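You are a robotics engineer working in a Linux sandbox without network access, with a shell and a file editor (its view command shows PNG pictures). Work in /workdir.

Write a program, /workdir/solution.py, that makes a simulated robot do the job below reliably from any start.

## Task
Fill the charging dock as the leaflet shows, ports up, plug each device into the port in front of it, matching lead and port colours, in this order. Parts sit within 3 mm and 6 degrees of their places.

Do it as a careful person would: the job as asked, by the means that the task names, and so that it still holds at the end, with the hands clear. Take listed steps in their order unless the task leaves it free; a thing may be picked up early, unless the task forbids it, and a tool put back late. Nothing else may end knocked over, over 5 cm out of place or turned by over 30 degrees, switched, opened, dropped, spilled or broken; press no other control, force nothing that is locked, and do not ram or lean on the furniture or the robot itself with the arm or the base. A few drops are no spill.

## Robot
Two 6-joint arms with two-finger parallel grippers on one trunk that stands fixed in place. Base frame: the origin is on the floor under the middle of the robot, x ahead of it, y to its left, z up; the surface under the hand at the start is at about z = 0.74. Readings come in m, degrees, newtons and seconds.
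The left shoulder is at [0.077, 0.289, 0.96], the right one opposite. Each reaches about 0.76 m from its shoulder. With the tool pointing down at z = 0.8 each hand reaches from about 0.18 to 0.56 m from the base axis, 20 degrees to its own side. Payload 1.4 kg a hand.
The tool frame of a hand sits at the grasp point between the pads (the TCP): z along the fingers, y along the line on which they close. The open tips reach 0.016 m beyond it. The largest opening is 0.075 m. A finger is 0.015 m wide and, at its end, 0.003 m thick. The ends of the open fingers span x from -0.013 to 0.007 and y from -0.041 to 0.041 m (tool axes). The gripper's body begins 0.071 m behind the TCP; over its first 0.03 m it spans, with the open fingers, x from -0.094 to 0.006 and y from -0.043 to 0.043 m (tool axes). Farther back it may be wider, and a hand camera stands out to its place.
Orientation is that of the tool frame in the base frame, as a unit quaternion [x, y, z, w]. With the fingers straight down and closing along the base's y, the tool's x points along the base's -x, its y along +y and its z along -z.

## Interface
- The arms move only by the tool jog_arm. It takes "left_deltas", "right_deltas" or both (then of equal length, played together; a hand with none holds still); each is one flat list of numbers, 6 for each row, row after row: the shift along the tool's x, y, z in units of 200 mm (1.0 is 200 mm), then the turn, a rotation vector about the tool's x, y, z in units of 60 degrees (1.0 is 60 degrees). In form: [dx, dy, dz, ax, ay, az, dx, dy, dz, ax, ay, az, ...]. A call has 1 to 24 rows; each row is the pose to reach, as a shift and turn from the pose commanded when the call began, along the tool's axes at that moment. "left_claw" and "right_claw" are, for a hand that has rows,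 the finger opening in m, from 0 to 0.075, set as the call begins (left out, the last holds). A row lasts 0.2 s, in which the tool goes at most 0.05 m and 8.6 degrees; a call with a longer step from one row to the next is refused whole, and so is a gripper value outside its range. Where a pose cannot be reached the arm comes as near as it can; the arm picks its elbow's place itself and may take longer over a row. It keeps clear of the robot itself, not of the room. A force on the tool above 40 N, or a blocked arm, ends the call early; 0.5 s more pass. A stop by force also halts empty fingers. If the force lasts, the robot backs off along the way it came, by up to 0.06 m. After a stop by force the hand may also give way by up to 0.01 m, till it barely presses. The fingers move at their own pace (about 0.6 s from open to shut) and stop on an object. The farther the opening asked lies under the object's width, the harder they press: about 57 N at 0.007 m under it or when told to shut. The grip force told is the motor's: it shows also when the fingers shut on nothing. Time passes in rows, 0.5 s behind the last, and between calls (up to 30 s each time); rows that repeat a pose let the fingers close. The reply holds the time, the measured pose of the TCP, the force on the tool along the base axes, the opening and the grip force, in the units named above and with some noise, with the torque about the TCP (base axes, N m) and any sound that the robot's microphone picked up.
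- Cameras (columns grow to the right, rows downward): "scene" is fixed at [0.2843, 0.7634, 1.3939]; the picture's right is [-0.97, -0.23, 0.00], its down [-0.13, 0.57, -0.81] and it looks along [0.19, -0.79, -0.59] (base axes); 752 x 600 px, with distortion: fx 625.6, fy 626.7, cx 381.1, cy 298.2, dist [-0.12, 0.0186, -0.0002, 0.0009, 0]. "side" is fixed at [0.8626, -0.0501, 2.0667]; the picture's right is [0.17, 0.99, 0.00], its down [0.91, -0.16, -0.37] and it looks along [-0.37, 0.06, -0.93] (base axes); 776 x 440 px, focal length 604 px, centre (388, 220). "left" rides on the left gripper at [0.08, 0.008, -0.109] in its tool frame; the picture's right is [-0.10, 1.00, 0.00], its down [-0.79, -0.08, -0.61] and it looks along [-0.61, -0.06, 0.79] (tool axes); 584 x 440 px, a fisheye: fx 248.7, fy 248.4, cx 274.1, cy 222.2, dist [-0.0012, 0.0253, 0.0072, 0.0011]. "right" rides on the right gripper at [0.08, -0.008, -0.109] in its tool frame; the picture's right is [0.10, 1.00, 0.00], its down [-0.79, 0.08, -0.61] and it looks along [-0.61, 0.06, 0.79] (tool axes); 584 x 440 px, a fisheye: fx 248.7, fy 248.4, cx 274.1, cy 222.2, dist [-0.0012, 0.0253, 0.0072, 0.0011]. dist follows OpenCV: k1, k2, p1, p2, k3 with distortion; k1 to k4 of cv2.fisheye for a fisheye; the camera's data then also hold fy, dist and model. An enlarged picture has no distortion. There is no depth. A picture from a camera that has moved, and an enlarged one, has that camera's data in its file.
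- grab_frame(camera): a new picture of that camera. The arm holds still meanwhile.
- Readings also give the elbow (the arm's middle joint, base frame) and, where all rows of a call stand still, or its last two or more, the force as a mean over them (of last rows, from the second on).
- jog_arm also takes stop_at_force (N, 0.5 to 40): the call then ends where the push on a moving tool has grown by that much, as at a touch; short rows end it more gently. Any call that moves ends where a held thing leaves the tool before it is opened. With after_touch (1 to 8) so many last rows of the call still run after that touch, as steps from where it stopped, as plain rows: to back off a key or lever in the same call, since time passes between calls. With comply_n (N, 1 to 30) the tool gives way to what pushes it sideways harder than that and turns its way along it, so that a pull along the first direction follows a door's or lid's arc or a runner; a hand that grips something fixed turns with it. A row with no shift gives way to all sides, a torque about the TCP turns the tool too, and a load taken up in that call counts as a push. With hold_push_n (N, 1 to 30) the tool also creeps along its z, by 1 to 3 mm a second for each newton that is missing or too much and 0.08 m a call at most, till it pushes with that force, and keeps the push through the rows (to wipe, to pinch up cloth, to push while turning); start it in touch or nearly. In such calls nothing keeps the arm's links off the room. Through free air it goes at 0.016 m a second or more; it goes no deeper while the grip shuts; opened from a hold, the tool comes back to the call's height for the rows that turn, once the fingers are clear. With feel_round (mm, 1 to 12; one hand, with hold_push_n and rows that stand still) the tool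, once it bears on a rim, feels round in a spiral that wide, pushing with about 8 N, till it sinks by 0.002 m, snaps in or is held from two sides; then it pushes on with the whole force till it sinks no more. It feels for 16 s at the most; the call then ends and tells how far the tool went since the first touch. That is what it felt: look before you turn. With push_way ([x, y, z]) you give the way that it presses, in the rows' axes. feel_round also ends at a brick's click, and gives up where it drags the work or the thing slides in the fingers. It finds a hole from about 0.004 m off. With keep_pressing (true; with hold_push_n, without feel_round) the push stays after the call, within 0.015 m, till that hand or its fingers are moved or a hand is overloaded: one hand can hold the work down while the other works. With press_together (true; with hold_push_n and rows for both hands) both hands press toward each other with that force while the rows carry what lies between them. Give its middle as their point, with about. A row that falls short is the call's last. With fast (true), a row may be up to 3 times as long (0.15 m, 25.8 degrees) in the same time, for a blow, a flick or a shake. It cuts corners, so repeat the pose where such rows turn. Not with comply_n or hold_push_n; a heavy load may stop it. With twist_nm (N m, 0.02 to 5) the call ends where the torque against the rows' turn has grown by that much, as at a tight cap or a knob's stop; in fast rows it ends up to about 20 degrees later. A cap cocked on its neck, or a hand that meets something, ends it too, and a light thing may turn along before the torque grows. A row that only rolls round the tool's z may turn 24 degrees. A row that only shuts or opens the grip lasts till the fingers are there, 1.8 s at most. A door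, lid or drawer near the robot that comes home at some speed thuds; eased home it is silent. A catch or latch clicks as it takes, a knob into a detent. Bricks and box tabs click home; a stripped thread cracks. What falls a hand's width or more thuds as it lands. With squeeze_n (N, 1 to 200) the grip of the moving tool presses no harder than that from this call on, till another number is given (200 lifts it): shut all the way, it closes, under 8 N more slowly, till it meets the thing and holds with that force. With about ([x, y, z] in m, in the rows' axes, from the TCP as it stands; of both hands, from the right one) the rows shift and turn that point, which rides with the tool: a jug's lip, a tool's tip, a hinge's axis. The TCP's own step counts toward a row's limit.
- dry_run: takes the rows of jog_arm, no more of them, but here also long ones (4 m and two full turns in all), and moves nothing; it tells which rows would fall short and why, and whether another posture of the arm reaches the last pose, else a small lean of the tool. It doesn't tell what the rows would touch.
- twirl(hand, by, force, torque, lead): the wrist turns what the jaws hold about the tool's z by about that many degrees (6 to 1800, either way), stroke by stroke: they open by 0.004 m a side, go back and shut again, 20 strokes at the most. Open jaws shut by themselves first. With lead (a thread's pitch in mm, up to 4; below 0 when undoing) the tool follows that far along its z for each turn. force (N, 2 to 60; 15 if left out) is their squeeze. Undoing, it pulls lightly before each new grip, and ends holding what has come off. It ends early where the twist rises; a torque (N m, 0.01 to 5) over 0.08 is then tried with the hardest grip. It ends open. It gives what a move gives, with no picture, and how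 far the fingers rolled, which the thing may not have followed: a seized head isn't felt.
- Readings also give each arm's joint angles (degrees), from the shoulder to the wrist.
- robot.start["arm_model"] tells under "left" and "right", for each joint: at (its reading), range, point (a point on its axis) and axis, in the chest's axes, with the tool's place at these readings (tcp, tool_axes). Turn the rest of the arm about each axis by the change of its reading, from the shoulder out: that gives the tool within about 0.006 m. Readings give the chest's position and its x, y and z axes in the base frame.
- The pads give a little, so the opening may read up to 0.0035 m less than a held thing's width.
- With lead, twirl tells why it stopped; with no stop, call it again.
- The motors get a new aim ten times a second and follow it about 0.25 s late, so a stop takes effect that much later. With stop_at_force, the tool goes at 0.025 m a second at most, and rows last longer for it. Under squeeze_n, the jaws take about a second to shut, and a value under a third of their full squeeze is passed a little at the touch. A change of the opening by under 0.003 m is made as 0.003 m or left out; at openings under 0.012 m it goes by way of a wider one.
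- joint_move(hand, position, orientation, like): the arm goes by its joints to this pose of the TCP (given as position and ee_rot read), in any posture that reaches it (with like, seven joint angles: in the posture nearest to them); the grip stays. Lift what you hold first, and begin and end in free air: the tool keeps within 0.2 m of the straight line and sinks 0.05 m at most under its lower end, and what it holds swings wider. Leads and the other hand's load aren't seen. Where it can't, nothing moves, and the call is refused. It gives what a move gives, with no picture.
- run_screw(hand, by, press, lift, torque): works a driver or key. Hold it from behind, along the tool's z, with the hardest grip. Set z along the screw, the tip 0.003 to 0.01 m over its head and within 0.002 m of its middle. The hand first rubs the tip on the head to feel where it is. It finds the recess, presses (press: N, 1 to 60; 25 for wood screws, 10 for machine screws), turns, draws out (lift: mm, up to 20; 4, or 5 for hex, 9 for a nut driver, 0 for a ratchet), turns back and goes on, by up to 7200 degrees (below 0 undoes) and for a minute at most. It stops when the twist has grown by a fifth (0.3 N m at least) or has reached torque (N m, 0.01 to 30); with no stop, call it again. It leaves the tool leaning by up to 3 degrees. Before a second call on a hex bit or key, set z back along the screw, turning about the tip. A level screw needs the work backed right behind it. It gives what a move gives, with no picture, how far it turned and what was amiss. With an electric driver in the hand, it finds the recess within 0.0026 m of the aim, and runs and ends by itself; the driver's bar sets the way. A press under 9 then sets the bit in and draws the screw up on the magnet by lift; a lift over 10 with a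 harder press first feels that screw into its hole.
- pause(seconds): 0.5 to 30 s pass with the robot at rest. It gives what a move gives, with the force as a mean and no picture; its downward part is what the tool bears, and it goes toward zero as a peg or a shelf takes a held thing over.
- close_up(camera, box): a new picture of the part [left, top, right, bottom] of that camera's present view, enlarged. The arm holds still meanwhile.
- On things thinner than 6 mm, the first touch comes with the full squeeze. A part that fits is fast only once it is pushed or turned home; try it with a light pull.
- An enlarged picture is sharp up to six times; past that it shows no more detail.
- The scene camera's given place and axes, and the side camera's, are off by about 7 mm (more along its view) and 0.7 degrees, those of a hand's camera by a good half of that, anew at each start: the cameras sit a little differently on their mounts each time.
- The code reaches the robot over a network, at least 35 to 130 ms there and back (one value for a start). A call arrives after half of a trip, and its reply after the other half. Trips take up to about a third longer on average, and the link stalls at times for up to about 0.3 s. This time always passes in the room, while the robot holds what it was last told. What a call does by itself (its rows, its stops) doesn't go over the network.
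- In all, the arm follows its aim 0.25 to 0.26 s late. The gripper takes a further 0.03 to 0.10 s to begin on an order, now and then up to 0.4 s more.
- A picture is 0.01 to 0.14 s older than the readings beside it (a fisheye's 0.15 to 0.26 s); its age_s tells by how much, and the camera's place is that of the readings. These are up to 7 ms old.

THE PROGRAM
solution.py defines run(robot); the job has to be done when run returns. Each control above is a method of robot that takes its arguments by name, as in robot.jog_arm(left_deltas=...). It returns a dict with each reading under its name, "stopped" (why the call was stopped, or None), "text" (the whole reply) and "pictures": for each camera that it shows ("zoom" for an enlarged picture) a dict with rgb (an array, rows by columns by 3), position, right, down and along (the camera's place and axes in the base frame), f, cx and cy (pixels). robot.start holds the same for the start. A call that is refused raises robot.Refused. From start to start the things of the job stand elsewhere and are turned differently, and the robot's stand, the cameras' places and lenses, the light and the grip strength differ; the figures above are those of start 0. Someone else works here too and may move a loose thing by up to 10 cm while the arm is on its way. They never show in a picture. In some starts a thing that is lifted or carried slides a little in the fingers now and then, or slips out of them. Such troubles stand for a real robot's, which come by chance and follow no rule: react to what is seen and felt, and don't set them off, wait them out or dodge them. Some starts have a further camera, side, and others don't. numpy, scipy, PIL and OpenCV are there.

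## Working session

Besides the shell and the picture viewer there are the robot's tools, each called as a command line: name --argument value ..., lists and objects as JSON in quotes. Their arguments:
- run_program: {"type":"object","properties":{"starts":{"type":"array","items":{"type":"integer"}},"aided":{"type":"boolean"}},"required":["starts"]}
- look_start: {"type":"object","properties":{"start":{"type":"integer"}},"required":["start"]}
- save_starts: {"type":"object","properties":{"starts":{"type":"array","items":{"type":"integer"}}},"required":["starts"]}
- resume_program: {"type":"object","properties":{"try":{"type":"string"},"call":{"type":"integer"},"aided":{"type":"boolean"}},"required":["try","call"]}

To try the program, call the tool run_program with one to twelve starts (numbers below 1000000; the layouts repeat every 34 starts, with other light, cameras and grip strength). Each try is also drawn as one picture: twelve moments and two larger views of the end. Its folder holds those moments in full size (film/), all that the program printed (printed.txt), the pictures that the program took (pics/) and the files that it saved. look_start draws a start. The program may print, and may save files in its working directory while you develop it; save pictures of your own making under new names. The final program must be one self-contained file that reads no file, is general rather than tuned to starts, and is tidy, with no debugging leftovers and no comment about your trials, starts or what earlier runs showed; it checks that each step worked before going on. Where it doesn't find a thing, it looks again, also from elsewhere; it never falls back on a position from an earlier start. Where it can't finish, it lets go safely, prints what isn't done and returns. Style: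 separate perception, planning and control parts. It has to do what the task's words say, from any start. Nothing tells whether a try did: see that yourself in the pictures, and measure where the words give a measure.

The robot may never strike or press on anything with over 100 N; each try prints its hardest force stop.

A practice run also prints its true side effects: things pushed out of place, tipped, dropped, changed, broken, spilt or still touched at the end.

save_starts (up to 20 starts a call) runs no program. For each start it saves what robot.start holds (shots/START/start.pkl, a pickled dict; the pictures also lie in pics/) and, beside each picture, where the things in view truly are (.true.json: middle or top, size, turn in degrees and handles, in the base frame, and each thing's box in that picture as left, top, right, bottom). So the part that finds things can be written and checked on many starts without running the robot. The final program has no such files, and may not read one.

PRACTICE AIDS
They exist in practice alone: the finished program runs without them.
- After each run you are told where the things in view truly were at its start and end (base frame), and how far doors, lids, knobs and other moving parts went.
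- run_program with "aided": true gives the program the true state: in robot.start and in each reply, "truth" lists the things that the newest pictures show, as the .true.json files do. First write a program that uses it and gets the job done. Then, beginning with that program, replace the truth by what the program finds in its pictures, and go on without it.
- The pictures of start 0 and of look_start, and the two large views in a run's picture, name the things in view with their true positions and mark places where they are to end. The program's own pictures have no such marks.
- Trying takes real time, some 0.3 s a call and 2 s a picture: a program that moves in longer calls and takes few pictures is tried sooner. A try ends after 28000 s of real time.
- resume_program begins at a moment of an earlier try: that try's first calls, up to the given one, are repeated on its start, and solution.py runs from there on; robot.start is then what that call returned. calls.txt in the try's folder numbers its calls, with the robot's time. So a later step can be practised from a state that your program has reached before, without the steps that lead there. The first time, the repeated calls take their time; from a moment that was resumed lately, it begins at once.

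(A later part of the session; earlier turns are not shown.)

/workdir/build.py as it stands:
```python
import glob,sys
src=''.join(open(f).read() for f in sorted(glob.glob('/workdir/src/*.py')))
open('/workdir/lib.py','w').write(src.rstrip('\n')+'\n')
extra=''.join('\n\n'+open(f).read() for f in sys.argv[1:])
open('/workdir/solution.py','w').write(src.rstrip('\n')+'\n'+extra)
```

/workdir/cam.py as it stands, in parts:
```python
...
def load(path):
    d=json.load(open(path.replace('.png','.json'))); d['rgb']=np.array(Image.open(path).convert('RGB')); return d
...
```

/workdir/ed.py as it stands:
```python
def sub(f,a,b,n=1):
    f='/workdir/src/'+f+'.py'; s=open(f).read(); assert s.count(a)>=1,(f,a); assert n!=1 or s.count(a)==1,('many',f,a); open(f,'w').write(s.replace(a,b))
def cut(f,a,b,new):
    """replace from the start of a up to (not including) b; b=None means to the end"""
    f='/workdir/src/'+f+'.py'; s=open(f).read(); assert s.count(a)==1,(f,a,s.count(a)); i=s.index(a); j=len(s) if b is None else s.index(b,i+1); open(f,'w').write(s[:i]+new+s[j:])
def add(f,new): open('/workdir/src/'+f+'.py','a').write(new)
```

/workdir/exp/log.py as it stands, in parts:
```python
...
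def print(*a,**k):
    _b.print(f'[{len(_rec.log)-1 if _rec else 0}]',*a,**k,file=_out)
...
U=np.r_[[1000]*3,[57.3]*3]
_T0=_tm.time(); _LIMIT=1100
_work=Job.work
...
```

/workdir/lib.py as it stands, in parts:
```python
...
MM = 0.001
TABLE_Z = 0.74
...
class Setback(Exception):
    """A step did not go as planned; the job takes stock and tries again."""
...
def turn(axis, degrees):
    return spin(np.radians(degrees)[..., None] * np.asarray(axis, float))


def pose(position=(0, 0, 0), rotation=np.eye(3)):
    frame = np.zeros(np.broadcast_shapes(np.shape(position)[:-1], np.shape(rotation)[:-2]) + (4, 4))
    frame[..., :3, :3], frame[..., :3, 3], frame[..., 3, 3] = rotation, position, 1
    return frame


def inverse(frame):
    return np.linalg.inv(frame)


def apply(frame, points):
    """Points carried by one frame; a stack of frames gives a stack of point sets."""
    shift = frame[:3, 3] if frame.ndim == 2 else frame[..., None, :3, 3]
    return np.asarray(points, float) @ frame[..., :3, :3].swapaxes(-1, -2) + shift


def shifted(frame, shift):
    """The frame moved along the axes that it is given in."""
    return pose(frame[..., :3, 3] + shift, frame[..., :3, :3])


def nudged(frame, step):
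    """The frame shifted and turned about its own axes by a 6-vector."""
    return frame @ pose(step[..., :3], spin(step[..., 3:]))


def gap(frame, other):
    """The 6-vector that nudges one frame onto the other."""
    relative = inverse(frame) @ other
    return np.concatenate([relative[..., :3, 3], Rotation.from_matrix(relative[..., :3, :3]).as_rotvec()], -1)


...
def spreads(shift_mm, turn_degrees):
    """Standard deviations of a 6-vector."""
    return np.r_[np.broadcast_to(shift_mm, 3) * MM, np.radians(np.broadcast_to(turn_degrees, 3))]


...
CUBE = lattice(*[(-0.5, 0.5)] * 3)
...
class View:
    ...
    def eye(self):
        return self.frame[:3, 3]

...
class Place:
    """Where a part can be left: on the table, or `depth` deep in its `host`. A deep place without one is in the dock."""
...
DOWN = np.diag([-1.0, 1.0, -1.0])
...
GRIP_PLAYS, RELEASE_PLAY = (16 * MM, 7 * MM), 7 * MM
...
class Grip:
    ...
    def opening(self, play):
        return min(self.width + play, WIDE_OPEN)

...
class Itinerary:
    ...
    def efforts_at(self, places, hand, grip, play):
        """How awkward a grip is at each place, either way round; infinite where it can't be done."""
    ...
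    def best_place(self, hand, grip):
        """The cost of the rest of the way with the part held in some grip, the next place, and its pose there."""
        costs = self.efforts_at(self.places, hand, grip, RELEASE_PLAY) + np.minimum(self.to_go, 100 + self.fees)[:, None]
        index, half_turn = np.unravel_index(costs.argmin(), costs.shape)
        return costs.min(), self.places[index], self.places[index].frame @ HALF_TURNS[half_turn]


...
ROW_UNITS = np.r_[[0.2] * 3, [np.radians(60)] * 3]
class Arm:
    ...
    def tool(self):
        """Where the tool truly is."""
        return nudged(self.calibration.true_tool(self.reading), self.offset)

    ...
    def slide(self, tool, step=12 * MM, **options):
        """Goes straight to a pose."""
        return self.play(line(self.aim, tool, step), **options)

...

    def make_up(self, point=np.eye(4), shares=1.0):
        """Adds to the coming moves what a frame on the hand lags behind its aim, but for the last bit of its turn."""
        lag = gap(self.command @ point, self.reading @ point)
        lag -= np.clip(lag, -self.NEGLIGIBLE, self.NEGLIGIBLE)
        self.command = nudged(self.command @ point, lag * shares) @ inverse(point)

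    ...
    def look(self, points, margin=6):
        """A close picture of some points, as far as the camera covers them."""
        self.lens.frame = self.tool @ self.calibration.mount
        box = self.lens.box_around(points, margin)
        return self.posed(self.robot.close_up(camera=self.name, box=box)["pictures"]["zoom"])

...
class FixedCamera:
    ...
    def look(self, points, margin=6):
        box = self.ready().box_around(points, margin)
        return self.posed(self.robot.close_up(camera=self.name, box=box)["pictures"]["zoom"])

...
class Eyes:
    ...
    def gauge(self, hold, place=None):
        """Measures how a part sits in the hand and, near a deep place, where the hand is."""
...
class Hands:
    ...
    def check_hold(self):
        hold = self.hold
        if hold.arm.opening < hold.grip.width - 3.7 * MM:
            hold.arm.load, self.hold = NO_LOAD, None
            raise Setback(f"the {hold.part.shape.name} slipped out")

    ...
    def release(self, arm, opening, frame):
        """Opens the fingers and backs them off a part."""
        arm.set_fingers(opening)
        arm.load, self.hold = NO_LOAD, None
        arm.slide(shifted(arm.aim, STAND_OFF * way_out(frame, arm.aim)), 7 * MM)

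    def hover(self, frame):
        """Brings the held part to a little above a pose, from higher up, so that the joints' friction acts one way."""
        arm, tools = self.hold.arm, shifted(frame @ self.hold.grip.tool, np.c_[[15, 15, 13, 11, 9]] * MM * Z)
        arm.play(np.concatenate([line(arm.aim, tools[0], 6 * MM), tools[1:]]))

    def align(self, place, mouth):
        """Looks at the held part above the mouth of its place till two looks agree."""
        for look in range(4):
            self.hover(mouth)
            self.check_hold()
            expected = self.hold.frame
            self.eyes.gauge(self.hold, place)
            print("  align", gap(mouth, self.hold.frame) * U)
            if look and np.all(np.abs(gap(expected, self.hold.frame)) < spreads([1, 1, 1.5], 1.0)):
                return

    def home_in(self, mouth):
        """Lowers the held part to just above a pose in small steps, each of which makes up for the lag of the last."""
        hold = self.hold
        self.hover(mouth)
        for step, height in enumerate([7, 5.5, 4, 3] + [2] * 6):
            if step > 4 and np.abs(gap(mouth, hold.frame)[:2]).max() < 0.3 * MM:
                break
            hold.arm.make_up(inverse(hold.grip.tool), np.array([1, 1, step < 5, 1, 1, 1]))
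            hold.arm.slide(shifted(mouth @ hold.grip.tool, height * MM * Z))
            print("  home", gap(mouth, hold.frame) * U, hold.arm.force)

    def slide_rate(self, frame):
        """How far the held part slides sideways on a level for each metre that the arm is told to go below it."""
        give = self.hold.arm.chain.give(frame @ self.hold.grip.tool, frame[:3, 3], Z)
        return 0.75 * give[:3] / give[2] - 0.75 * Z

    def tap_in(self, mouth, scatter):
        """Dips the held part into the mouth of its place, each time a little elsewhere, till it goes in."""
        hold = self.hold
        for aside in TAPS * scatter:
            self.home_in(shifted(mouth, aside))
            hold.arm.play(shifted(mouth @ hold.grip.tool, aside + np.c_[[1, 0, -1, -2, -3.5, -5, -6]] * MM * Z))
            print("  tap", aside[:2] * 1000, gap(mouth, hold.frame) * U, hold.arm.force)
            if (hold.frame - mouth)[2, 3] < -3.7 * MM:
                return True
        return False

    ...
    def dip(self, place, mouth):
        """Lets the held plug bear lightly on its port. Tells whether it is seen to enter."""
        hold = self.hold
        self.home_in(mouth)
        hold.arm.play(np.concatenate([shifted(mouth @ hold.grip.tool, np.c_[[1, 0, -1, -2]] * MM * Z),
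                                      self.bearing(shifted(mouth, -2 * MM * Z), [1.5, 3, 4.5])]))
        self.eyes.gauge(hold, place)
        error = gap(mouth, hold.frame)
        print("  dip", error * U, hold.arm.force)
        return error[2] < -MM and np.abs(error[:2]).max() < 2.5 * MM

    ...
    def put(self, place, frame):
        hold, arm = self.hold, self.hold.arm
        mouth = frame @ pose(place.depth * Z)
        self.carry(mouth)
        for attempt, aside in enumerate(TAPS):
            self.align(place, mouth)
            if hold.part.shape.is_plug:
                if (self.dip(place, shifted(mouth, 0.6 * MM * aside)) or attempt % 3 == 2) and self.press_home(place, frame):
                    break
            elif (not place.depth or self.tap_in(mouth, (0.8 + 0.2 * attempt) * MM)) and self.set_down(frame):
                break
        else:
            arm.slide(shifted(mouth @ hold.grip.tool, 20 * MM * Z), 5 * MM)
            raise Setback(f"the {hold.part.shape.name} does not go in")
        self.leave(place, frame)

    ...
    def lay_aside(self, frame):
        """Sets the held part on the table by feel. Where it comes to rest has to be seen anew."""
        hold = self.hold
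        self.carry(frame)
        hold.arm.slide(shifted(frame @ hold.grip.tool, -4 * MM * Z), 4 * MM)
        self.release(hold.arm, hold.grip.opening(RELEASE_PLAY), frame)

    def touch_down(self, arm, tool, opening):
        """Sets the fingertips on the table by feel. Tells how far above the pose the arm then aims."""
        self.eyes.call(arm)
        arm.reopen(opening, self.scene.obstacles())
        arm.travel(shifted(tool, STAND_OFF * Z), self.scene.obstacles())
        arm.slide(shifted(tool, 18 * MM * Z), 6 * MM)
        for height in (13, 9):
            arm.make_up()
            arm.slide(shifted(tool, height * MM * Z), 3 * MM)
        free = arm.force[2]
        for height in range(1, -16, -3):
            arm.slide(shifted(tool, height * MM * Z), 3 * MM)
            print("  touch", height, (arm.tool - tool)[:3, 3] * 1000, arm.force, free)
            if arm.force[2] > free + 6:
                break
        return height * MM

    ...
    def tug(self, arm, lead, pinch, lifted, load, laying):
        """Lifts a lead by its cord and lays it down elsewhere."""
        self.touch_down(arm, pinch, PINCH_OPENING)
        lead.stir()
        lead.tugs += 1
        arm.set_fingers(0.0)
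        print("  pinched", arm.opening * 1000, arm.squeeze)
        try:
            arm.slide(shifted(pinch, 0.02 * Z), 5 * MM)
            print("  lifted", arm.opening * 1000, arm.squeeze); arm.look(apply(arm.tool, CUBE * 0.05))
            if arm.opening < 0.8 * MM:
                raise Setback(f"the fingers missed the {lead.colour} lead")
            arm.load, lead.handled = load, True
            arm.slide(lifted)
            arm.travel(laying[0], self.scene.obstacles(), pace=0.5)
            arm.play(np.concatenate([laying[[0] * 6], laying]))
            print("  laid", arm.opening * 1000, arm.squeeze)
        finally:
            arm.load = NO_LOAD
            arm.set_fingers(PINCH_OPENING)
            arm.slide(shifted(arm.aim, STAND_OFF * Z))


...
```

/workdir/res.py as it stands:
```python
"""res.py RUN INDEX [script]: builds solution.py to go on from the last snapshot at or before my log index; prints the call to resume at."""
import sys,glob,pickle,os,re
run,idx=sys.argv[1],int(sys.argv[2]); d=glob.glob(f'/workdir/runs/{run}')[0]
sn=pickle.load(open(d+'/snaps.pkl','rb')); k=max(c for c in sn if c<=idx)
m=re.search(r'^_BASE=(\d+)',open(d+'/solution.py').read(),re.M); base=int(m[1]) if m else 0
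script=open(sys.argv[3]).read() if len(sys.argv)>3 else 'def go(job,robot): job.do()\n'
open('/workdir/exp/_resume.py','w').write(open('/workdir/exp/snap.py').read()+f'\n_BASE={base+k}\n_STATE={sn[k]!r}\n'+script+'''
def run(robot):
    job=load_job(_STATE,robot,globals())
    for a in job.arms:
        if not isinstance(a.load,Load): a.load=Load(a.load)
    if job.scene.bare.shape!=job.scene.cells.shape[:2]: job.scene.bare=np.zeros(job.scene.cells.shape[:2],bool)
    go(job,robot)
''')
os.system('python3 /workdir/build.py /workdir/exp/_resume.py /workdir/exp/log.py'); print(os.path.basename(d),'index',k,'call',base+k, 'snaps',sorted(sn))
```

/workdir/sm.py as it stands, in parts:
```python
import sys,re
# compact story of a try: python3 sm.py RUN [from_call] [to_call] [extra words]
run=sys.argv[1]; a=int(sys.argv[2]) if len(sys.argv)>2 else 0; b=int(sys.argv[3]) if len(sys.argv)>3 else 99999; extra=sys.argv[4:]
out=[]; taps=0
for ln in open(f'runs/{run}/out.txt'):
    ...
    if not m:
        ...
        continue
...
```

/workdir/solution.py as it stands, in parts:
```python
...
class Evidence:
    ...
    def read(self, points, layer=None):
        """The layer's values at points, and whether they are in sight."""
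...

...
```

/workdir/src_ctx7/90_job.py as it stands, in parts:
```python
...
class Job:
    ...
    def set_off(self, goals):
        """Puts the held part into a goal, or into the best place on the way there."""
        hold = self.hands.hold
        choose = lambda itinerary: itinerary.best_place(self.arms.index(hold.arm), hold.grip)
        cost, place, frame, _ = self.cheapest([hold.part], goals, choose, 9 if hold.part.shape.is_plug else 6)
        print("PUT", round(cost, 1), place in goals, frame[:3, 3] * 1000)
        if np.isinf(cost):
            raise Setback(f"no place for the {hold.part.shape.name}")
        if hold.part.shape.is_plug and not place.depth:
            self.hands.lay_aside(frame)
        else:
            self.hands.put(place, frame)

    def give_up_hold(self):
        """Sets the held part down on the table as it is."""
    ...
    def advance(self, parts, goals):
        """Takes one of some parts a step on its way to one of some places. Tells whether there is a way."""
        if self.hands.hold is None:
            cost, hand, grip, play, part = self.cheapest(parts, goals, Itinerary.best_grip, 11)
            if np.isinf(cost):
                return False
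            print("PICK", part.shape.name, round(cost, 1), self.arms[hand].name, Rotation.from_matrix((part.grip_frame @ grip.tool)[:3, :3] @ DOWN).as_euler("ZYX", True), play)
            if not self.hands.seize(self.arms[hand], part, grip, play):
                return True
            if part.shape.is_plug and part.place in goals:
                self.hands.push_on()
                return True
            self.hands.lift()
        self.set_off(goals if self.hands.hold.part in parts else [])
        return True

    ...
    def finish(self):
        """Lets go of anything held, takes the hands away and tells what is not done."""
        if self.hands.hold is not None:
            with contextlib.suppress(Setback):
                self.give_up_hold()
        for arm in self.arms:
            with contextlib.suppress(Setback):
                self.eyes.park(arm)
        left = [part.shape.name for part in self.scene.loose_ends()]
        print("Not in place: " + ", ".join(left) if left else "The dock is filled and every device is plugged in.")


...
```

```bash
cd /workdir && python3 sm.py 021_start20 0 999 all | cut -c1-150 | head -150
```

```text
[20] rack 0.79 0.69 [380.57 220.74 739.99] -27.066904080148795
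[20] PICK phone 5.5 left [-27.07 -20. -0. ] 0.016
[22] anchor 0.83 177 [-0.14 0.44 -0.75 0.16 0.01 -0.5 ]
[22] measure phone 0.8 67 1.0 [-1.29 0.68 -2.07 0.37 1.62 -0.72]
[25] gripped 12.6 10.0 [-0.3 -0.3 0.4]
[26] PUT 0.3 True [500.63 90.79 754. ]
[29] anchor 0.42 43 [1.42 1.27 0.49 0. 0.01 0.2 ]
[30] anchor 0.74 218 [ 0.14 0.31 0.32 -0.01 0.04 -0.04]
[31] anchor 0.14 45 [ 1.03 -0.84 1.33 0.01 0.03 -0.02]
[31] gauge phone 2 0.65 105 0.92 [ 1.34 0.62 0.83 0.4 -1.97 -0.5 ]
[31] align [-0.24 2.17 8.89 0.64 -1.71 -0.35]
[33] anchor 0.39 39 [ 1.77 1.79 0.56 -0. -0.02 0.22]
[34] anchor 0.74 215 [ 0.17 0.29 0.33 -0.02 0.02 -0.05]
[35] anchor 0.16 47 [ 1.15 0.13 0.67 -0.01 -0.02 0.01]
[35] gauge phone 2 0.55 90 0.94 [ 0.23 -0.55 -0.06 -0.45 -0.08 -0.11]
[35] align [-0.91 1.06 6.91 -0.14 0.17 -0. ]
[37] home [ 0.2 0.32 7.75 -0.08 0.25 -0. ] [-5.1 3. -2.1]
[38] home [-0.43 -0.25 5.56 -0.08 0.37 0. ] [ 1.2 -0.9 0. ]
[39] home [-0.02 -0.29 4.26 -0.07 0.37 -0.11] [-2.8 1.4 -1.9]
[40] home [-0.08 0.63 0.3 0.17 0.15 -0.08] [ 4. -2.7 -1. ]
[41] home [ 0.56 -0.55 1.98 0.08 0.03 -0.22] [-1.3 1.1 -2.4]
[42] home [ 0.56 -0.55 1.98 0.08 0.03 -0.22] [-0.9 1.5 -2.2]
[43] home [-0.78 0.91 1.71 0.17 0.15 -0.08] [ 5. -2.9 -0.4]
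[44] home [ 1.13 -0.58 3.56 0.07 -0.1 -0.11] [-5.6 2.7 -1.1]
[45] home [-1.7 0.52 1.71 0.17 0.15 -0.08] [-6.7 3.8 -4. ]
[46] home [ 1.44 -0.73 4.37 -0.05 -0.1 -0.13] [-5. 2.9 -2.6]
[47] tap [0. 0.] [ 0.56 0.31 -1.92 0.19 0.04 -0.2 ] [ 4.9 -1.5 4.7]
[49] home [-0.09 -0.18 7.18 0.29 0.16 -0.06] [ 2.9 -1.1 -1.1]
[50] home [ 0.02 0.12 5.6 0.19 0.15 -0.2 ] [ 5. -3.3 0.3]
[51] home [ 0.02 -0.25 3.99 0.19 0.15 -0.2 ] [ 6.8 -3.3 -0.1]
[52] home [-0.29 0.25 3.49 0.29 0.15 -0.07] [ 6.8 -4.6 1.1]
[53] home [ 0.32 -0.16 1.89 0.17 0.15 -0.08] [-1.3 0.6 -2.4]
[54] home [ 0.32 -0.16 1.89 0.17 0.15 -0.08] [-0.2 0.3 -1.7]
[55] home [ 0.32 -0.16 1.89 0.17 0.15 -0.08] [ 1. 0.4 -1.8]
[56] home [-0.39 0.18 1.29 0.29 0.16 -0.06] [ 4.8 -2.6 -0.9]
[57] home [-0.39 0.18 1.29 0.29 0.16 -0.06] [ 5.2 -4.3 -0.6]
[58] home [-0.39 0.18 1.29 0.29 0.16 -0.06] [ 4.7 -2.7 -1.2]
[59] tap [-0.8 0. ] [-1.52 0.45 -6.59 0.29 0.27 -0.06] [ 2.6 -1.2 -0.5]
[60] down [-0.7 0.46 -0.45 -0.05 -0.44 -0.03] [ 4.4 -3.5 5.7]
[64] anchor 0.63 93 [ 0.87 -0.19 0.81 0.02 -0.09 -0.01]
[64] measure phone 0.67 55 1.0 [-0.01 -0.03 -0.02 0.08 0.07 -0.13]
[76] spot red [ 316.25 -176.25 744. ]
[80] plug narrow red plug 1.66 [ 323.28 -159.63 743.75] [-0.45 -0.89 0. ] -1.0
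[80] plug wide red plug 1.57 [ 290.8 -141.56 748.1 ] [-0.46 -0.89 0. ] 0.87
[80] HANDY red 18.8 0
[86] TUG 29 [ 258.94 -294.54 756.52] [ 60. -15. 0.] 0.2137434046842036
[92] touch 1 [-0.94 0.06 0.58] [ 0.3 -0.3 3.2] 1.5
[93] touch -2 [-0.23 -0.35 -1.18] [-3. -0.6 14.9] 1.5
[94] pinched 1.1 57.1
[95] lifted 1.1 57.0
[101] laid 1.1 57.2
[109] spot red [263.75 -33.75 744. ]
[114] plug narrow red plug 1.71 [244.62 -45.38 743.75] [0.79 0.62 0. ] -1.0
[114] plug wide red plug 1.28 [ 244.95 -102.47 739.49] [0.78 0.61 0.13] 0.75
[114] HANDY red 8.0 1
[114] PICK wide red plug 8.0 left [37.76 37. -0. ] 0.016
[118] measure wide red plug 0.86 135 1.0 [ 4.32 5.07 1.5 4.23 -8.46 39.53]
[123] gripped 16.299999999999997 16.8 [-2.4 3. 4. ]
[124] PUT 0.5 True [430.63 90.92 767.3 ]
[128] anchor 0.76 107 [ 0.4 1.29 -0.28 0.37 -0.02 0.33]
[129] anchor 0.75 149 [ 0.01 0.21 0.19 -0.03 -0.01 0.02]
[130] anchor 0.04 6 [-1.3 -1.2 0.22 -0. -0.02 -0. ]
[130] gauge wide red plug 2 0.69 155 0.16 [ 0.68 -0.04 -1.43 -0.2 1.1 0.4 ]
[130] align [ 0.95 -1.9 8.8 -0.56 1.35 0.22]
[132] anchor 0.76 109 [-1.05 -1.79 -0.02 0.01 -0.05 -0.17]
[133] anchor 0.73 145 [ 0.04 0.25 0.22 -0.03 0.01 0.02]
[134] anchor 0.08 11 [-0.45 0.74 -0.85 -0.01 0.01 0.03]
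[134] gauge wide red plug 2 0.73 163 0.14 [-0.21 0.08 0.01 0.21 0.29 0.06]
[134] align [1.28 1.09 9.34 0.14 0.67 0.22]
[136] anchor 0.74 108 [ 1.02 0.15 0.08 -0.14 -0.2 -0.06]
[137] anchor 0.74 146 [ 0.06 0.27 0.26 -0.04 -0. 0.03]
[138] anchor 0.07 10 [ 0.13 1.79 -1.51 -0.01 0.04 0.04]
[138] gauge wide red plug 2 0.57 130 0.23 [-0.38 -0.06 -0.08 -0.14 2.27 0.01]
[138] align [ 0.38 -0.39 8.84 0.01 2.47 0.22]
[140] anchor 0.79 119 [-0.9 0.12 -0.28 0.1 0.27 0.01]
[141] anchor 0.74 147 [ 0.04 0.24 0.22 -0.04 -0.01 0.02]
[142] anchor 0.03 4 [-0.32 -1.02 0.74 -0.01 -0. -0.01]
[142] gauge wide red plug 2 0.6 135 0.02 [-0.35 0.07 0.04 -0.12 0.01 -0.21]
[142] align [ 1.74 -0.03 9.35 -0.09 -0.1 -0.17]
[144] home [-0.18 0.01 6.31 -0.01 0.11 -0.24] [ 1.7 -1.2 0.2]
[145] home [ 0.22 0.21 5.92 -0.01 0.11 -0.24] [-1.2 1.3 1.3]
[146] home [ 0.14 0.5 3.42 0.04 0.11 -0.08] [-1.6 2.7 0.7]
[147] home [-0.49 -0.16 2.4 0.09 0.17 -0.18] [-1.3 2.4 1.5]
[148] home [-0.49 -0.16 2.4 0.09 0.17 -0.18] [-1.4 2.2 0.5]
[149] home [ 0.09 0.54 2.92 -0.01 0.16 -0.24] [-0.6 0. 1.6]
[150] home [ 0.61 0.03 2.4 0.04 0.17 -0.08] [-1.2 0.6 1.4]
[151] home [-0.28 -0.65 2.49 0.09 0.17 -0.18] [ 1.2 -1.2 -1.4]
[152] home [-0.28 -0.65 2.49 0.09 0.17 -0.18] [ 3. -1.1 -0.8]
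[153] home [-0.5 0.72 2.01 0.04 0.17 -0.08] [ 1.9 -1.4 -2.1]
[155] anchor 0.78 100 [-0.69 0.66 -0.54 -0.04 0.13 -0.01]
[155] gauge wide red plug 1 0.78 62 0.27 [ 0.18 -0.04 0.02 0.3 -0.08 -0.29]
[155] dip [-0.37 -0.05 -2.35 0.54 0.23 -0.62] [ 0.8 -0.6 3.3]
[156] press 10 [-0.41 0.31 -0.69 0.16 0.18 -0.19] [-3.8 0.9 12.3]
[157] press 16 [-1.5 0.71 -3.62 0.26 0.34 -0.13] [-8.7 3.7 19.6]
[158] press 21 [-2.42 1.58 -5.95 0.87 0.45 -0.06] [-12.1 2.1 26.6]
[159] press 24 [-3.79 2.69 -9.5 1.37 0.78 -0.04] [-12.2 2.5 29.4]
[161] anchor 0.81 102 [ 0.14 0.6 0.55 -0.11 -0.12 0.19]
[161] gauge wide red plug 1 0.87 45 0.0 [ 0.03 -0.04 -0.04 -0.08 -0.01 -0.03]
[161] down [ 0.47 -0.12 -0.05 -0.12 0.06 -0.2 ] [ 1.4 -0.7 2.2]
[164] anchor 0.74 100 [-0.15 -1.54 1.33 -0.04 -0.03 -0.24]
[164] measure wide red plug 0.86 81 0.98 [-0.26 0.02 -0.11 0.26 2.04 2.44]
[171] spot red [380. 82.5 744. ]
[175] plug narrow red plug 1.42 [371.39 60.89 746.45] [0.32 0.95 0. ] -0.0
[175] HANDY red 22.8 1
[175] PICK narrow red plug 22.8 right [ 71.41 -20. -0. ] 0.016
[179] measure narrow red plug 0.57 90 0.92 [-1.83 0.09 -0.59 -0.65 0.47 -1.26]
[184] gripped 7.0 7.5 [-0.6 0.2 2.1]
[185] PUT inf True [500.63 90.79 871.5 ]
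[185] SETBACK no place for the narrow red plug
[186] PUT inf True [500.63 90.79 871.5 ]
[186] SETBACK no place for the narrow red plug
[187] ASIDE narrow red plug inf [ 234.65 -100. 743.75]
  File "solution.py", line 2763, in _w
  File "solution.py", line 2623, in work
  File "solution.py", line 2755, in g
  File "solution.py", line 2604, in connect
  File "solution.py", line 2755, in g
  File "solution.py", line 2535, in advance
  File "solution.py", line 2755, in g
  File "solution.py", line 2500, in set_off
  File "solution.py", line 2477, in cheapest
  File "solution.py", line 2477, in <genexpr>
  File "solution.py", line 2499, in <lambda>
  File "solution.py", line 1554, in best_place
  File "solution.py", line 1526, in efforts_at
ValueError: matmul: Input operand 1 has a mismatch in its core dimension 0, with gufunc signature (n?,k),(k,m?)->(n?,m?) (size 4 is different from 1)
[187] SETBACK BUG
[188] ASIDE narrow red plug inf [ 234.65 -100. 743.75]
  File "solution.py", line 2763, in _w
  File "solution.py", line 2623, in work
  File "solution.py", line 2755, in g
  File "solution.py", line 2604, in connect
  File "solution.py", line 2755, in g
  File "solution.py", line 2535, in advance
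  File "solution.py", line 2755, in g
  File "solution.py", line 2500, in set_off
  File "solution.py", line 2477, in cheapest
  File "solution.py", line 2477, in <genexpr>
  File "solution.py", line 2499, in <lambda>
  File "solution.py", line 1554, in best_place
  File "solution.py", line 1526, in efforts_at
ValueError: matmul: Input operand 1 has a mismatch in its core dimension 0, with gufunc signature (n?,k),(k,m?)->(n?,m?) (size 4 is different from 1)
[188] SETBACK BUG
[189] ASIDE narrow red plug inf [ 234.65 -100. 743.75]
[189] ASIDE narrow red plug inf [ 234.65 -100. 743.75]
[191] Not in place: narrow red plug, wide white plug, narrow white plug, wide blue plug, narrow blue plug, wide yellow plug, narrow yellow 
[191] real 342 cpu 51
```

View /workdir/runs/021_start20/film.png

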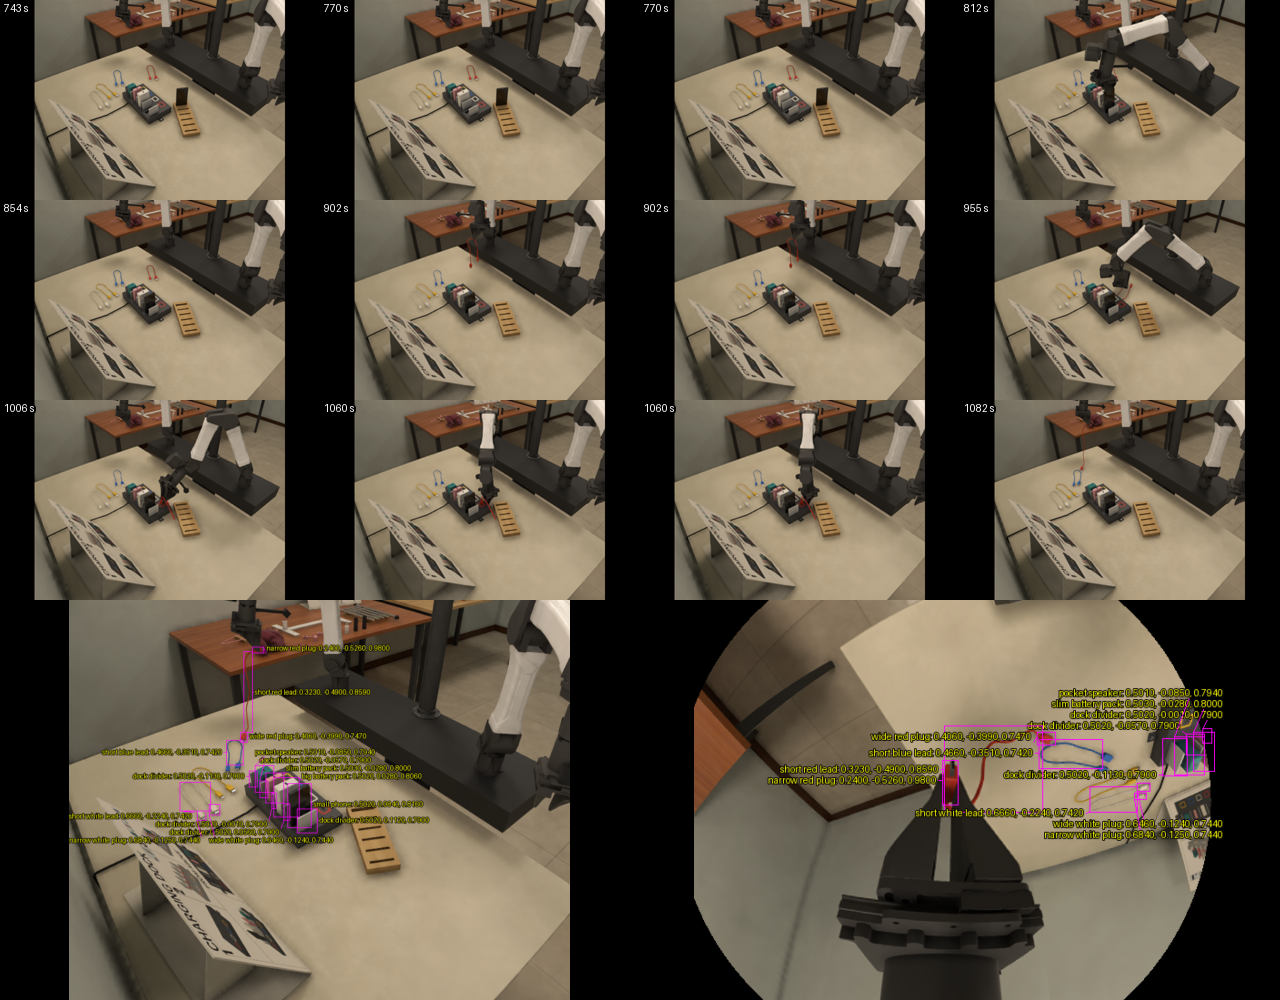

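```bash
cd /workdir && ls runs/021_start20/pics | grep png | tr '\n' ' '; cat mont.py; cat fits.py | head -30
```

```text
468_zoom.png 470_left.png 472_left.png 474_left.png 476_left.png 479_right.png 481_right.png 483_right.png 485_right.png 487_scene.png 488_side.png 490_zoom.png 497_zoom.png 498_zoom.png 499_zoom.png 501_zoom.png 502_zoom.png 503_zoom.png 533_zoom.png 536_right.png 538_right.png 540_right.png 542_right.png 544_scene.png 545_side.png 547_zoom.png 549_zoom.png 551_zoom.png 553_zoom.png 555_zoom.png 565_zoom.png 575_zoom.png 577_zoom.png 579_zoom.png 581_zoom.png 584_zoom.png 589_zoom.png 599_zoom.png 600_zoom.png 601_zoom.png 603_zoom.png 604_zoom.png 605_zoom.png 607_zoom.png 608_zoom.png 609_zoom.png 611_zoom.png 612_zoom.png 613_zoom.png 626_zoom.png 633_zoom.png 636_zoom.png 639_zoom.png 641_zoom.png 643_zoom.png 645_zoom.png 647_zoom.png 651_zoom.png import sys
from PIL import Image, ImageDraw
def mont(files,out,cols=2,w=776,label=True):
    ims=[Image.open(f).convert('RGB') for f in files]
    ims=[i.resize((w,int(i.height*w/i.width)),Image.LANCZOS) for i in ims]
    h=max(i.height for i in ims)
    W=Image.new('RGB',(w*cols,h*((len(ims)+cols-1)//cols)))
    for k,i in enumerate(ims):
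        if label: ImageDraw.Draw(i).text((3,3),files[k].split('/')[-1],fill=(255,255,0))
        W.paste(i,((k%cols)*w,(k//cols)*h))
    W.save(out)
if __name__=='__main__':
    mont(sys.argv[4:],sys.argv[1],int(sys.argv[2]),int(sys.argv[3]))
import sys
from rp import *
from lib import *
SH={s.name:s for s in (DIVIDER,RACK,*DEVICES,*WIDE_PLUGS,*NARROW_PLUGS)}
def show(r,calls,cols=3,w=520,out='pics/a.png',crop=False):
    ims=[]
    for c in calls:
        v=r.view(c); im=v.rgb.copy(); P=None
        for n in r.notes:
            if n[0]=='fit' and n[1]==c:
                P=apply(n[3],shape_edges(SH[n[2]],v,n[3]).points); draw(v,P,im=im)
        for n in r.tagged('dock'): draw(v,apply(n[1],DOCK_EDGES.points),(255,0,255),im=im)
        ims.append(label(im,c))
    tile(ims,out,cols,w)
if __name__=='__main__':
    r=Run(sys.argv[1]); show(r,[int(x) for x in sys.argv[4:]],int(sys.argv[2]),int(sys.argv[3]))
```

```bash
cd /workdir/runs/021_start20/pics && python3 /workdir/mont.py /workdir/pics/a.png 3 480 565_zoom.png 575_zoom.png 577_zoom.png 636_zoom.png 639_zoom.png 641_zoom.png 645_zoom.png 647_zoom.png 651_zoom.png
```

```text
(no output)
```

View /workdir/pics/a.png

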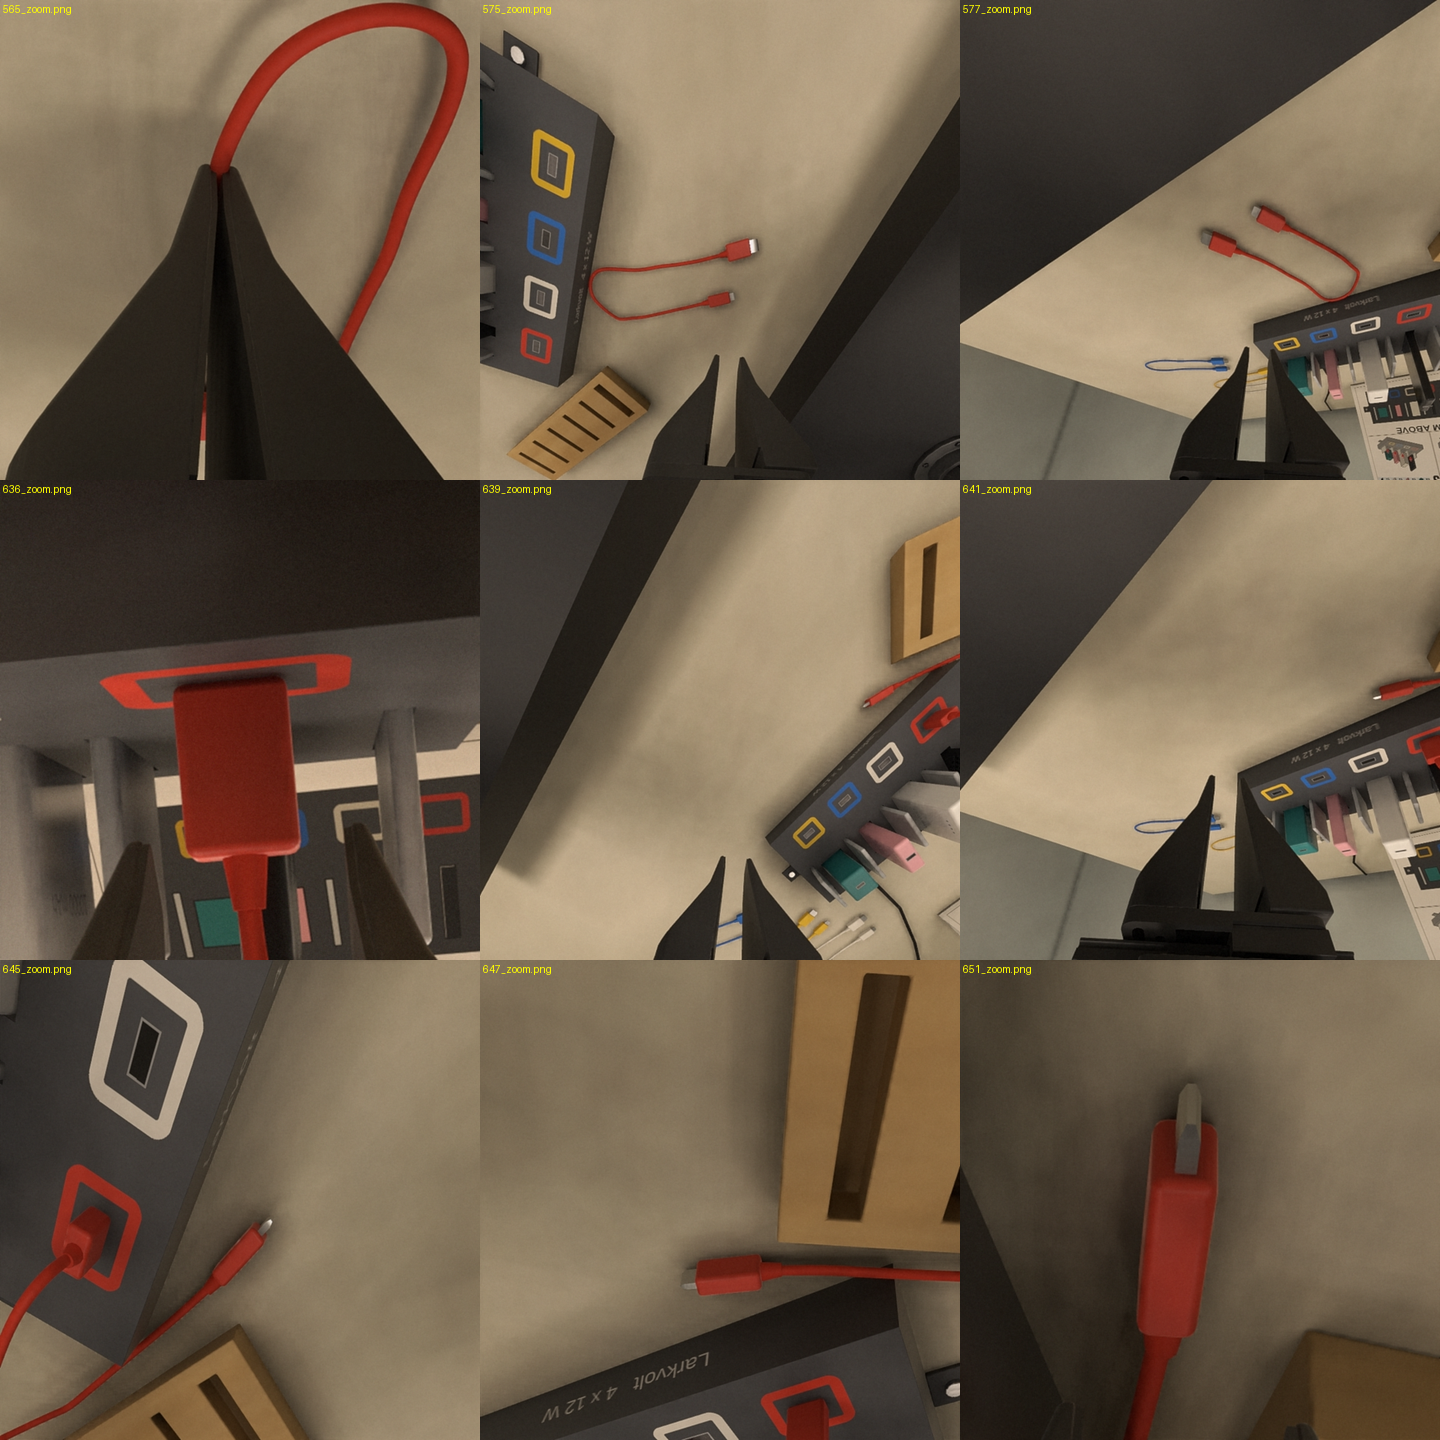

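```bash
cd /workdir && cat an22.py | head -30; cat rp.py | head -60; python3 - <<'EOF'
import pickle,numpy as np
from lib import *
log,notes,views=pickle.load(open('runs/021_start20/log.pkl','rb'))
np.set_printoptions(precision=0,suppress=True,linewidth=200)
for i in range(123,128):
    n,kw,r=log[i]; p=log[i-1][2]
    if n!='jog_arm': continue
    R=pose(p['left_position'],Rotation.from_quat(p['left_ee_rot']).as_matrix())
    rows=nudged(R,np.array(kw['left_deltas']).reshape(-1,6)*ROW_UNITS)
    print(i,len(rows)); print(np.c_[rows[:,:3,3]*1000,Rotation.from_matrix(rows[:,:3,:3]@DOWN).as_euler('ZYX',True)][::2])
EOF
```

```text
import sys,pickle,time
from rp import *
import lib
from lib import *
exec(open('exp/snap.py').read())
def job_at(r,call=None):
    sn=pickle.load(open(r.d+'/snaps.pkl','rb')); k=max(c for c in sn if call is None or c<=call) if call is None or any(c<=call for c in sn) else min(sn)
    J=load_job(sn[k],None,vars(lib))
    if J.scene.bare.shape!=J.scene.cells.shape[:2]: J.scene.bare=np.zeros(J.scene.cells.shape[:2],bool)
    return J
if __name__=='__main__':
    r=Run('018_start4'); J=job_at(r)
    ks=[k for k in r.files if r.log[k][0]=='grab_frame' and 45<k<73]
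    views=[r.view(k) for k in ks]; print(ks)
    part=J.scene.devices[1]; part.frame=None
    ev=J.eyes.evidence(views,part); shape=part.shape
    corners = (*TABLE_AREA[0], TABLE_Z + 3 * MM), (*TABLE_AREA[1], TABLE_Z + shape.size[2])
    print(blobs(shape,ev,*corners,20)*1000)
    for st,tb in ((STANDING,False),(LYING,True)):
        for sc,f,flat in search(shape,ev,*corners,st,tb):
            t=time.time()
            fit=fit_part(views,shape,f,pose(apply(f,shape.body.centre)),spreads([8,8,1],[.5,.5,10]),J.scene.solids(part),WIDE_REACHES[:4])
            print(round(sc,2),flat,apply(f,shape.body.centre)*1000,round(fit.support,2),fit.count,apply(fit.frame,shape.body.centre)*1000,round(time.time()-t,1))
import pickle,glob,json,numpy as np,cv2
from PIL import Image
import lib
np.set_printoptions(linewidth=200,suppress=True,precision=2)
U=np.r_[[1000]*3,[57.3]*3]; lib.U=U
class Run:
    def __init__(s,d):
        s.d=d=d if '/' in d else glob.glob(f'runs/{d}')[0]
        s.log,s.notes,s.views=pickle.load(open(f'{d}/log.pkl','rb'))
        fs=sorted((f for f in glob.glob(f'{d}/pics/*.png') if not f.split('/')[-1].startswith('000_')),key=lambda f:int(f.split('/')[-1].split('_')[0]))
        ks=[k for k,l in enumerate(s.log) if k and l[2].get('pictures')]
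        s.files=dict(zip(ks[::-1],fs[::-1])); s.seed=int(d.split('start')[-1].split('_')[0])
    def rgb(s,i): return np.array(Image.open(s.files[i]).convert('RGB'))
    def view(s,i):
        p=dict(list(s.log[i][2]['pictures'].values())[0]); p['rgb']=s.rgb(i)
        f,t,b=s.views[i]; v=lib.View(p,t); v.frame=f; v.blockers=[lib.Solid(*x) for x in b]; v.call=i; return v
    def tagged(s,*t): return [n for n in s.notes if n[:len(t)]==t]
def draw(v,pts,col=(0,255,0),im=None,r=0,k=1):
    if im is None: im=cv2.resize(v.rgb,None,fx=k,fy=k,interpolation=cv2.INTER_CUBIC) if k!=1 else v.rgb.copy()
    for u in (v.project(pts)+.5)*k-.5:
        if abs(u).max()<5000: cv2.circle(im,tuple(int(round(x*8)) for x in u),int(r*8)+6,col,-1,cv2.LINE_AA,3)
    return im
def label(im,t): cv2.putText(im,str(t),(4,22),0,.7,(255,255,0),2); return im
def tile(ims,out,cols=3,w=None):
    if w: ims=[cv2.resize(i,(w,int(i.shape[0]*w/i.shape[1])),interpolation=cv2.INTER_AREA) for i in ims]
    h=max(i.shape[0] for i in ims); w=max(i.shape[1] for i in ims)
    W=np.zeros((h*((len(ims)+cols-1)//cols),w*cols,3),np.uint8)
    for k,i in enumerate(ims): W[k//cols*h:k//cols*h+i.shape[0],k%cols*w:k%cols*w+i.shape[1]]=i
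    Image.fromarray(W).save(out)
def true_scene(seed,dock,off):
    from tr import truth
    from lib import Scene,flat_pose,inverse,RACK_SLOTS,resting,LYING,turn,Y
    S=Scene(); S.dock=dock; T=truth(seed)
    def fr(t): return flat_pose(t['centre'][0]+off[0],t['centre'][1]+off[1],t['foot_top_z'][0],t['yaw']+90)
    for p,n in zip(S.devices,('small phone','big battery pack','slim battery pack','pocket speaker')):
        if n in T: p.frame=fr(T[n])
    S.rack.frame=S.devices[0].frame@inverse(RACK_SLOTS[0])
    for p,F in zip(S.dividers,RACK_SLOTS[1:]): p.frame=S.rack.frame@F
    for p in S.wide_plugs+S.narrow_plugs:
        t=T.get(p.shape.name)
        if t: p.frame=resting(p.shape,LYING[0],np.array(t['centre'])+(*off,0),t['yaw']-90)@lib.pose((0,0,p.shape.body.centre[2]-p.shape.size[2]/2))
    return S
OFF={3:(.004,-.0046),5:(-.0038,.009),10:(0,-.013),13:(.009,-.002),14:(-.003,.0045),26:(.013,-.0087)}
123 4
[[ 265. -102.  754.   38.   34.   -1.]
 [ 265. -102.  754.   38.   34.   -1.]]
124 7
[[ 265. -103.  758.   38.   34.   -1.]
 [ 265. -103.  766.   38.   34.   -1.]
 [ 265. -103.  775.   38.   34.   -1.]
 [ 266. -103.  779.   38.   34.   -1.]]
125 13
[[ 273. -101.  779.   34.   31.   -5.]
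 [ 288.  -95.  784.   28.   24.  -12.]
 [ 305.  -90.  792.   23.   17.  -18.]
 [ 323.  -84.  801.   20.    9.  -22.]
 [ 341.  -77.  812.   18.    0.  -25.]
 [ 359.  -68.  826.   17.   -8.  -27.]
 [ 377.  -59.  842.   17.  -17.  -29.]]
126 13
[[385. -54. 850.  17. -20. -30.]
 [393. -48. 860.  17. -24. -31.]
 [405. -20. 847.  16. -33. -26.]
 [414.   9. 838.  13. -42. -20.]
 [419.  42. 834.   9. -49. -12.]
 [420.  76. 833.   3. -55.  -1.]
 [420.  76. 833.   3. -55.  -1.]]
127 6
[[421.  75. 827.   3. -55.  -1.]
 [421.  75. 825.   3. -55.  -1.]
 [420.  75. 821.   3. -55.  -1.]]
```

```bash
cd /workdir && cat > e1.py <<'EOF'
from ed import *
cut('80_hands','    def align(self','    def slide_rate','''    def align(self, place, mouth):
        """Looks at the held part above the mouth of its place, and again if that brings a big correction."""
        for _ in range(3):
            self.hover(mouth)
            self.check_hold()
            expected = self.hold.frame
            self.eyes.gauge(self.hold, place)
            print("  align", gap(mouth, self.hold.frame) * U)
            if np.all(np.abs(gap(expected, self.hold.frame)) < spreads(4, 3)):
                return

    def home_in(self, mouth, place=None):
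        """Lowers the held part to just above a pose in small steps that make up for the arm's lag, with a last look at a place."""
        hold = self.hold
        self.hover(mouth)
        for height in (7, 5.5, 4, 3, 2, 1.5, 1.2):
            if height == 3 and place is not None:
                self.eyes.gauge(hold, place)
            if height < 2 and np.abs(gap(mouth, hold.frame)[:2]).max() < 0.55 * MM:
                break
            hold.arm.make_up(inverse(hold.grip.tool), 0.7)
            hold.arm.slide(shifted(mouth @ hold.grip.tool, height * MM * Z))
            print("  home", gap(mouth, hold.frame) * U, hold.arm.force)

''')
sub('80_hands','''    def tap_in(self, mouth, scatter):''','''    def tap_in(self, place, mouth, scatter):''')
sub('80_hands','''            self.home_in(shifted(mouth, aside))
''','''            self.home_in(shifted(mouth, aside), None if aside.any() else place)
''')
sub('80_hands','self.tap_in(mouth, (0.8 + 0.2 * attempt) * MM)','self.tap_in(place, mouth, (0.9 + 0.2 * attempt) * MM)')
sub('80_hands','''        self.home_in(mouth)
''','''        self.home_in(mouth, place)
''')
sub('80_hands','''    def touch_down(self''','''    def let_down(self):
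        """Lowers the held part straight down till it touches something, and lets go of it there."""
        hold = self.hold
        with contextlib.suppress(Setback):
            hold.arm.slide(shifted(hold.arm.aim, (TABLE_Z - hold.arm.tool[2, 3]) * Z), 5 * MM, stop_at_force=10)
        self.release(hold.arm, hold.grip.opening(RELEASE_PLAY), hold.frame)

    def touch_down(self''')
sub('80_hands','; arm.look(apply(arm.tool, CUBE * 0.05))','')
sub('70_arm','''point=np.eye(4), shares=1.0):
        """Adds to the coming moves what a frame on the hand lags behind its aim, but for the last bit of its turn."""''','''point=np.eye(4), share=1.0):
        """Adds to the coming moves a share of what a frame on the hand lags behind its aim, but for the last bit of its turn."""''')
sub('70_arm','lag * shares','lag * share')
sub('56_grip','''        costs = self.efforts_at(self.places, hand, grip, RELEASE_PLAY) + np.minimum''','''        touching = [place if place.depth else Place(shifted(place.frame, 4 * MM * Z)) for place in self.places]
        costs = self.efforts_at(touching, hand, grip, RELEASE_PLAY) + np.minimum''')
sub('90_job','''        if np.isinf(cost):
            raise Setback(f"no place for the {part.shape.name}")
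        self.hands.lay_aside(frame)

''','''        if np.isinf(cost):
            self.hands.let_down()
        else:
            self.hands.lay_aside(frame)

''')
sub('90_job','''        if self.hands.hold is None:
            cost, hand''','''        if self.hands.hold is not None and self.hands.hold.part not in parts:
            self.give_up_hold()
            raise Setback("another part was in hand")
        if self.hands.hold is None:
            cost, hand''')
sub('90_job','self.set_off(goals if self.hands.hold.part in parts else [])','self.set_off(goals)')
sub('90_job','''        if self.hands.hold is not None:
            with contextlib.suppress(Setback):
                self.give_up_hold()
''','''        for let_go in (self.give_up_hold, self.hands.let_down):
            if self.hands.hold is not None:
                with contextlib.suppress(Setback):
                    let_go()
''')
EOF
python3 e1.py; grep -n "def work" -A10 src/90_job.py
```

```text
181:    def work(self):
182-        self.prepare()
183-        self.fill_dock()
184-        for lead in sorted(self.scene.leads, key=lambda lead: lead.attempts // 2):
185-            lead.attempts += 1
186-            self.connect(lead)
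187-        self.eyes.inspect()
188-
189-    def do(self):
190-        """Works till the job is done, or till setback follows setback without any headway."""
191-        fewest, patience = np.inf, self.PATIENCE
```

```bash
cd /workdir && sed -i 's/_LIMIT=1100/_LIMIT=1300/' exp/log.py && python3 res.py 018_start20 421 && python3 -c "import ast;ast.parse(open('solution.py').read())"
```

```text
018_start20 index 421 call 421 snaps [66, 74, 86, 95, 108, 116, 157, 165, 193, 200, 213, 224, 238, 246, 258, 265, 285, 294, 308, 338, 366, 394, 401, 421]
```

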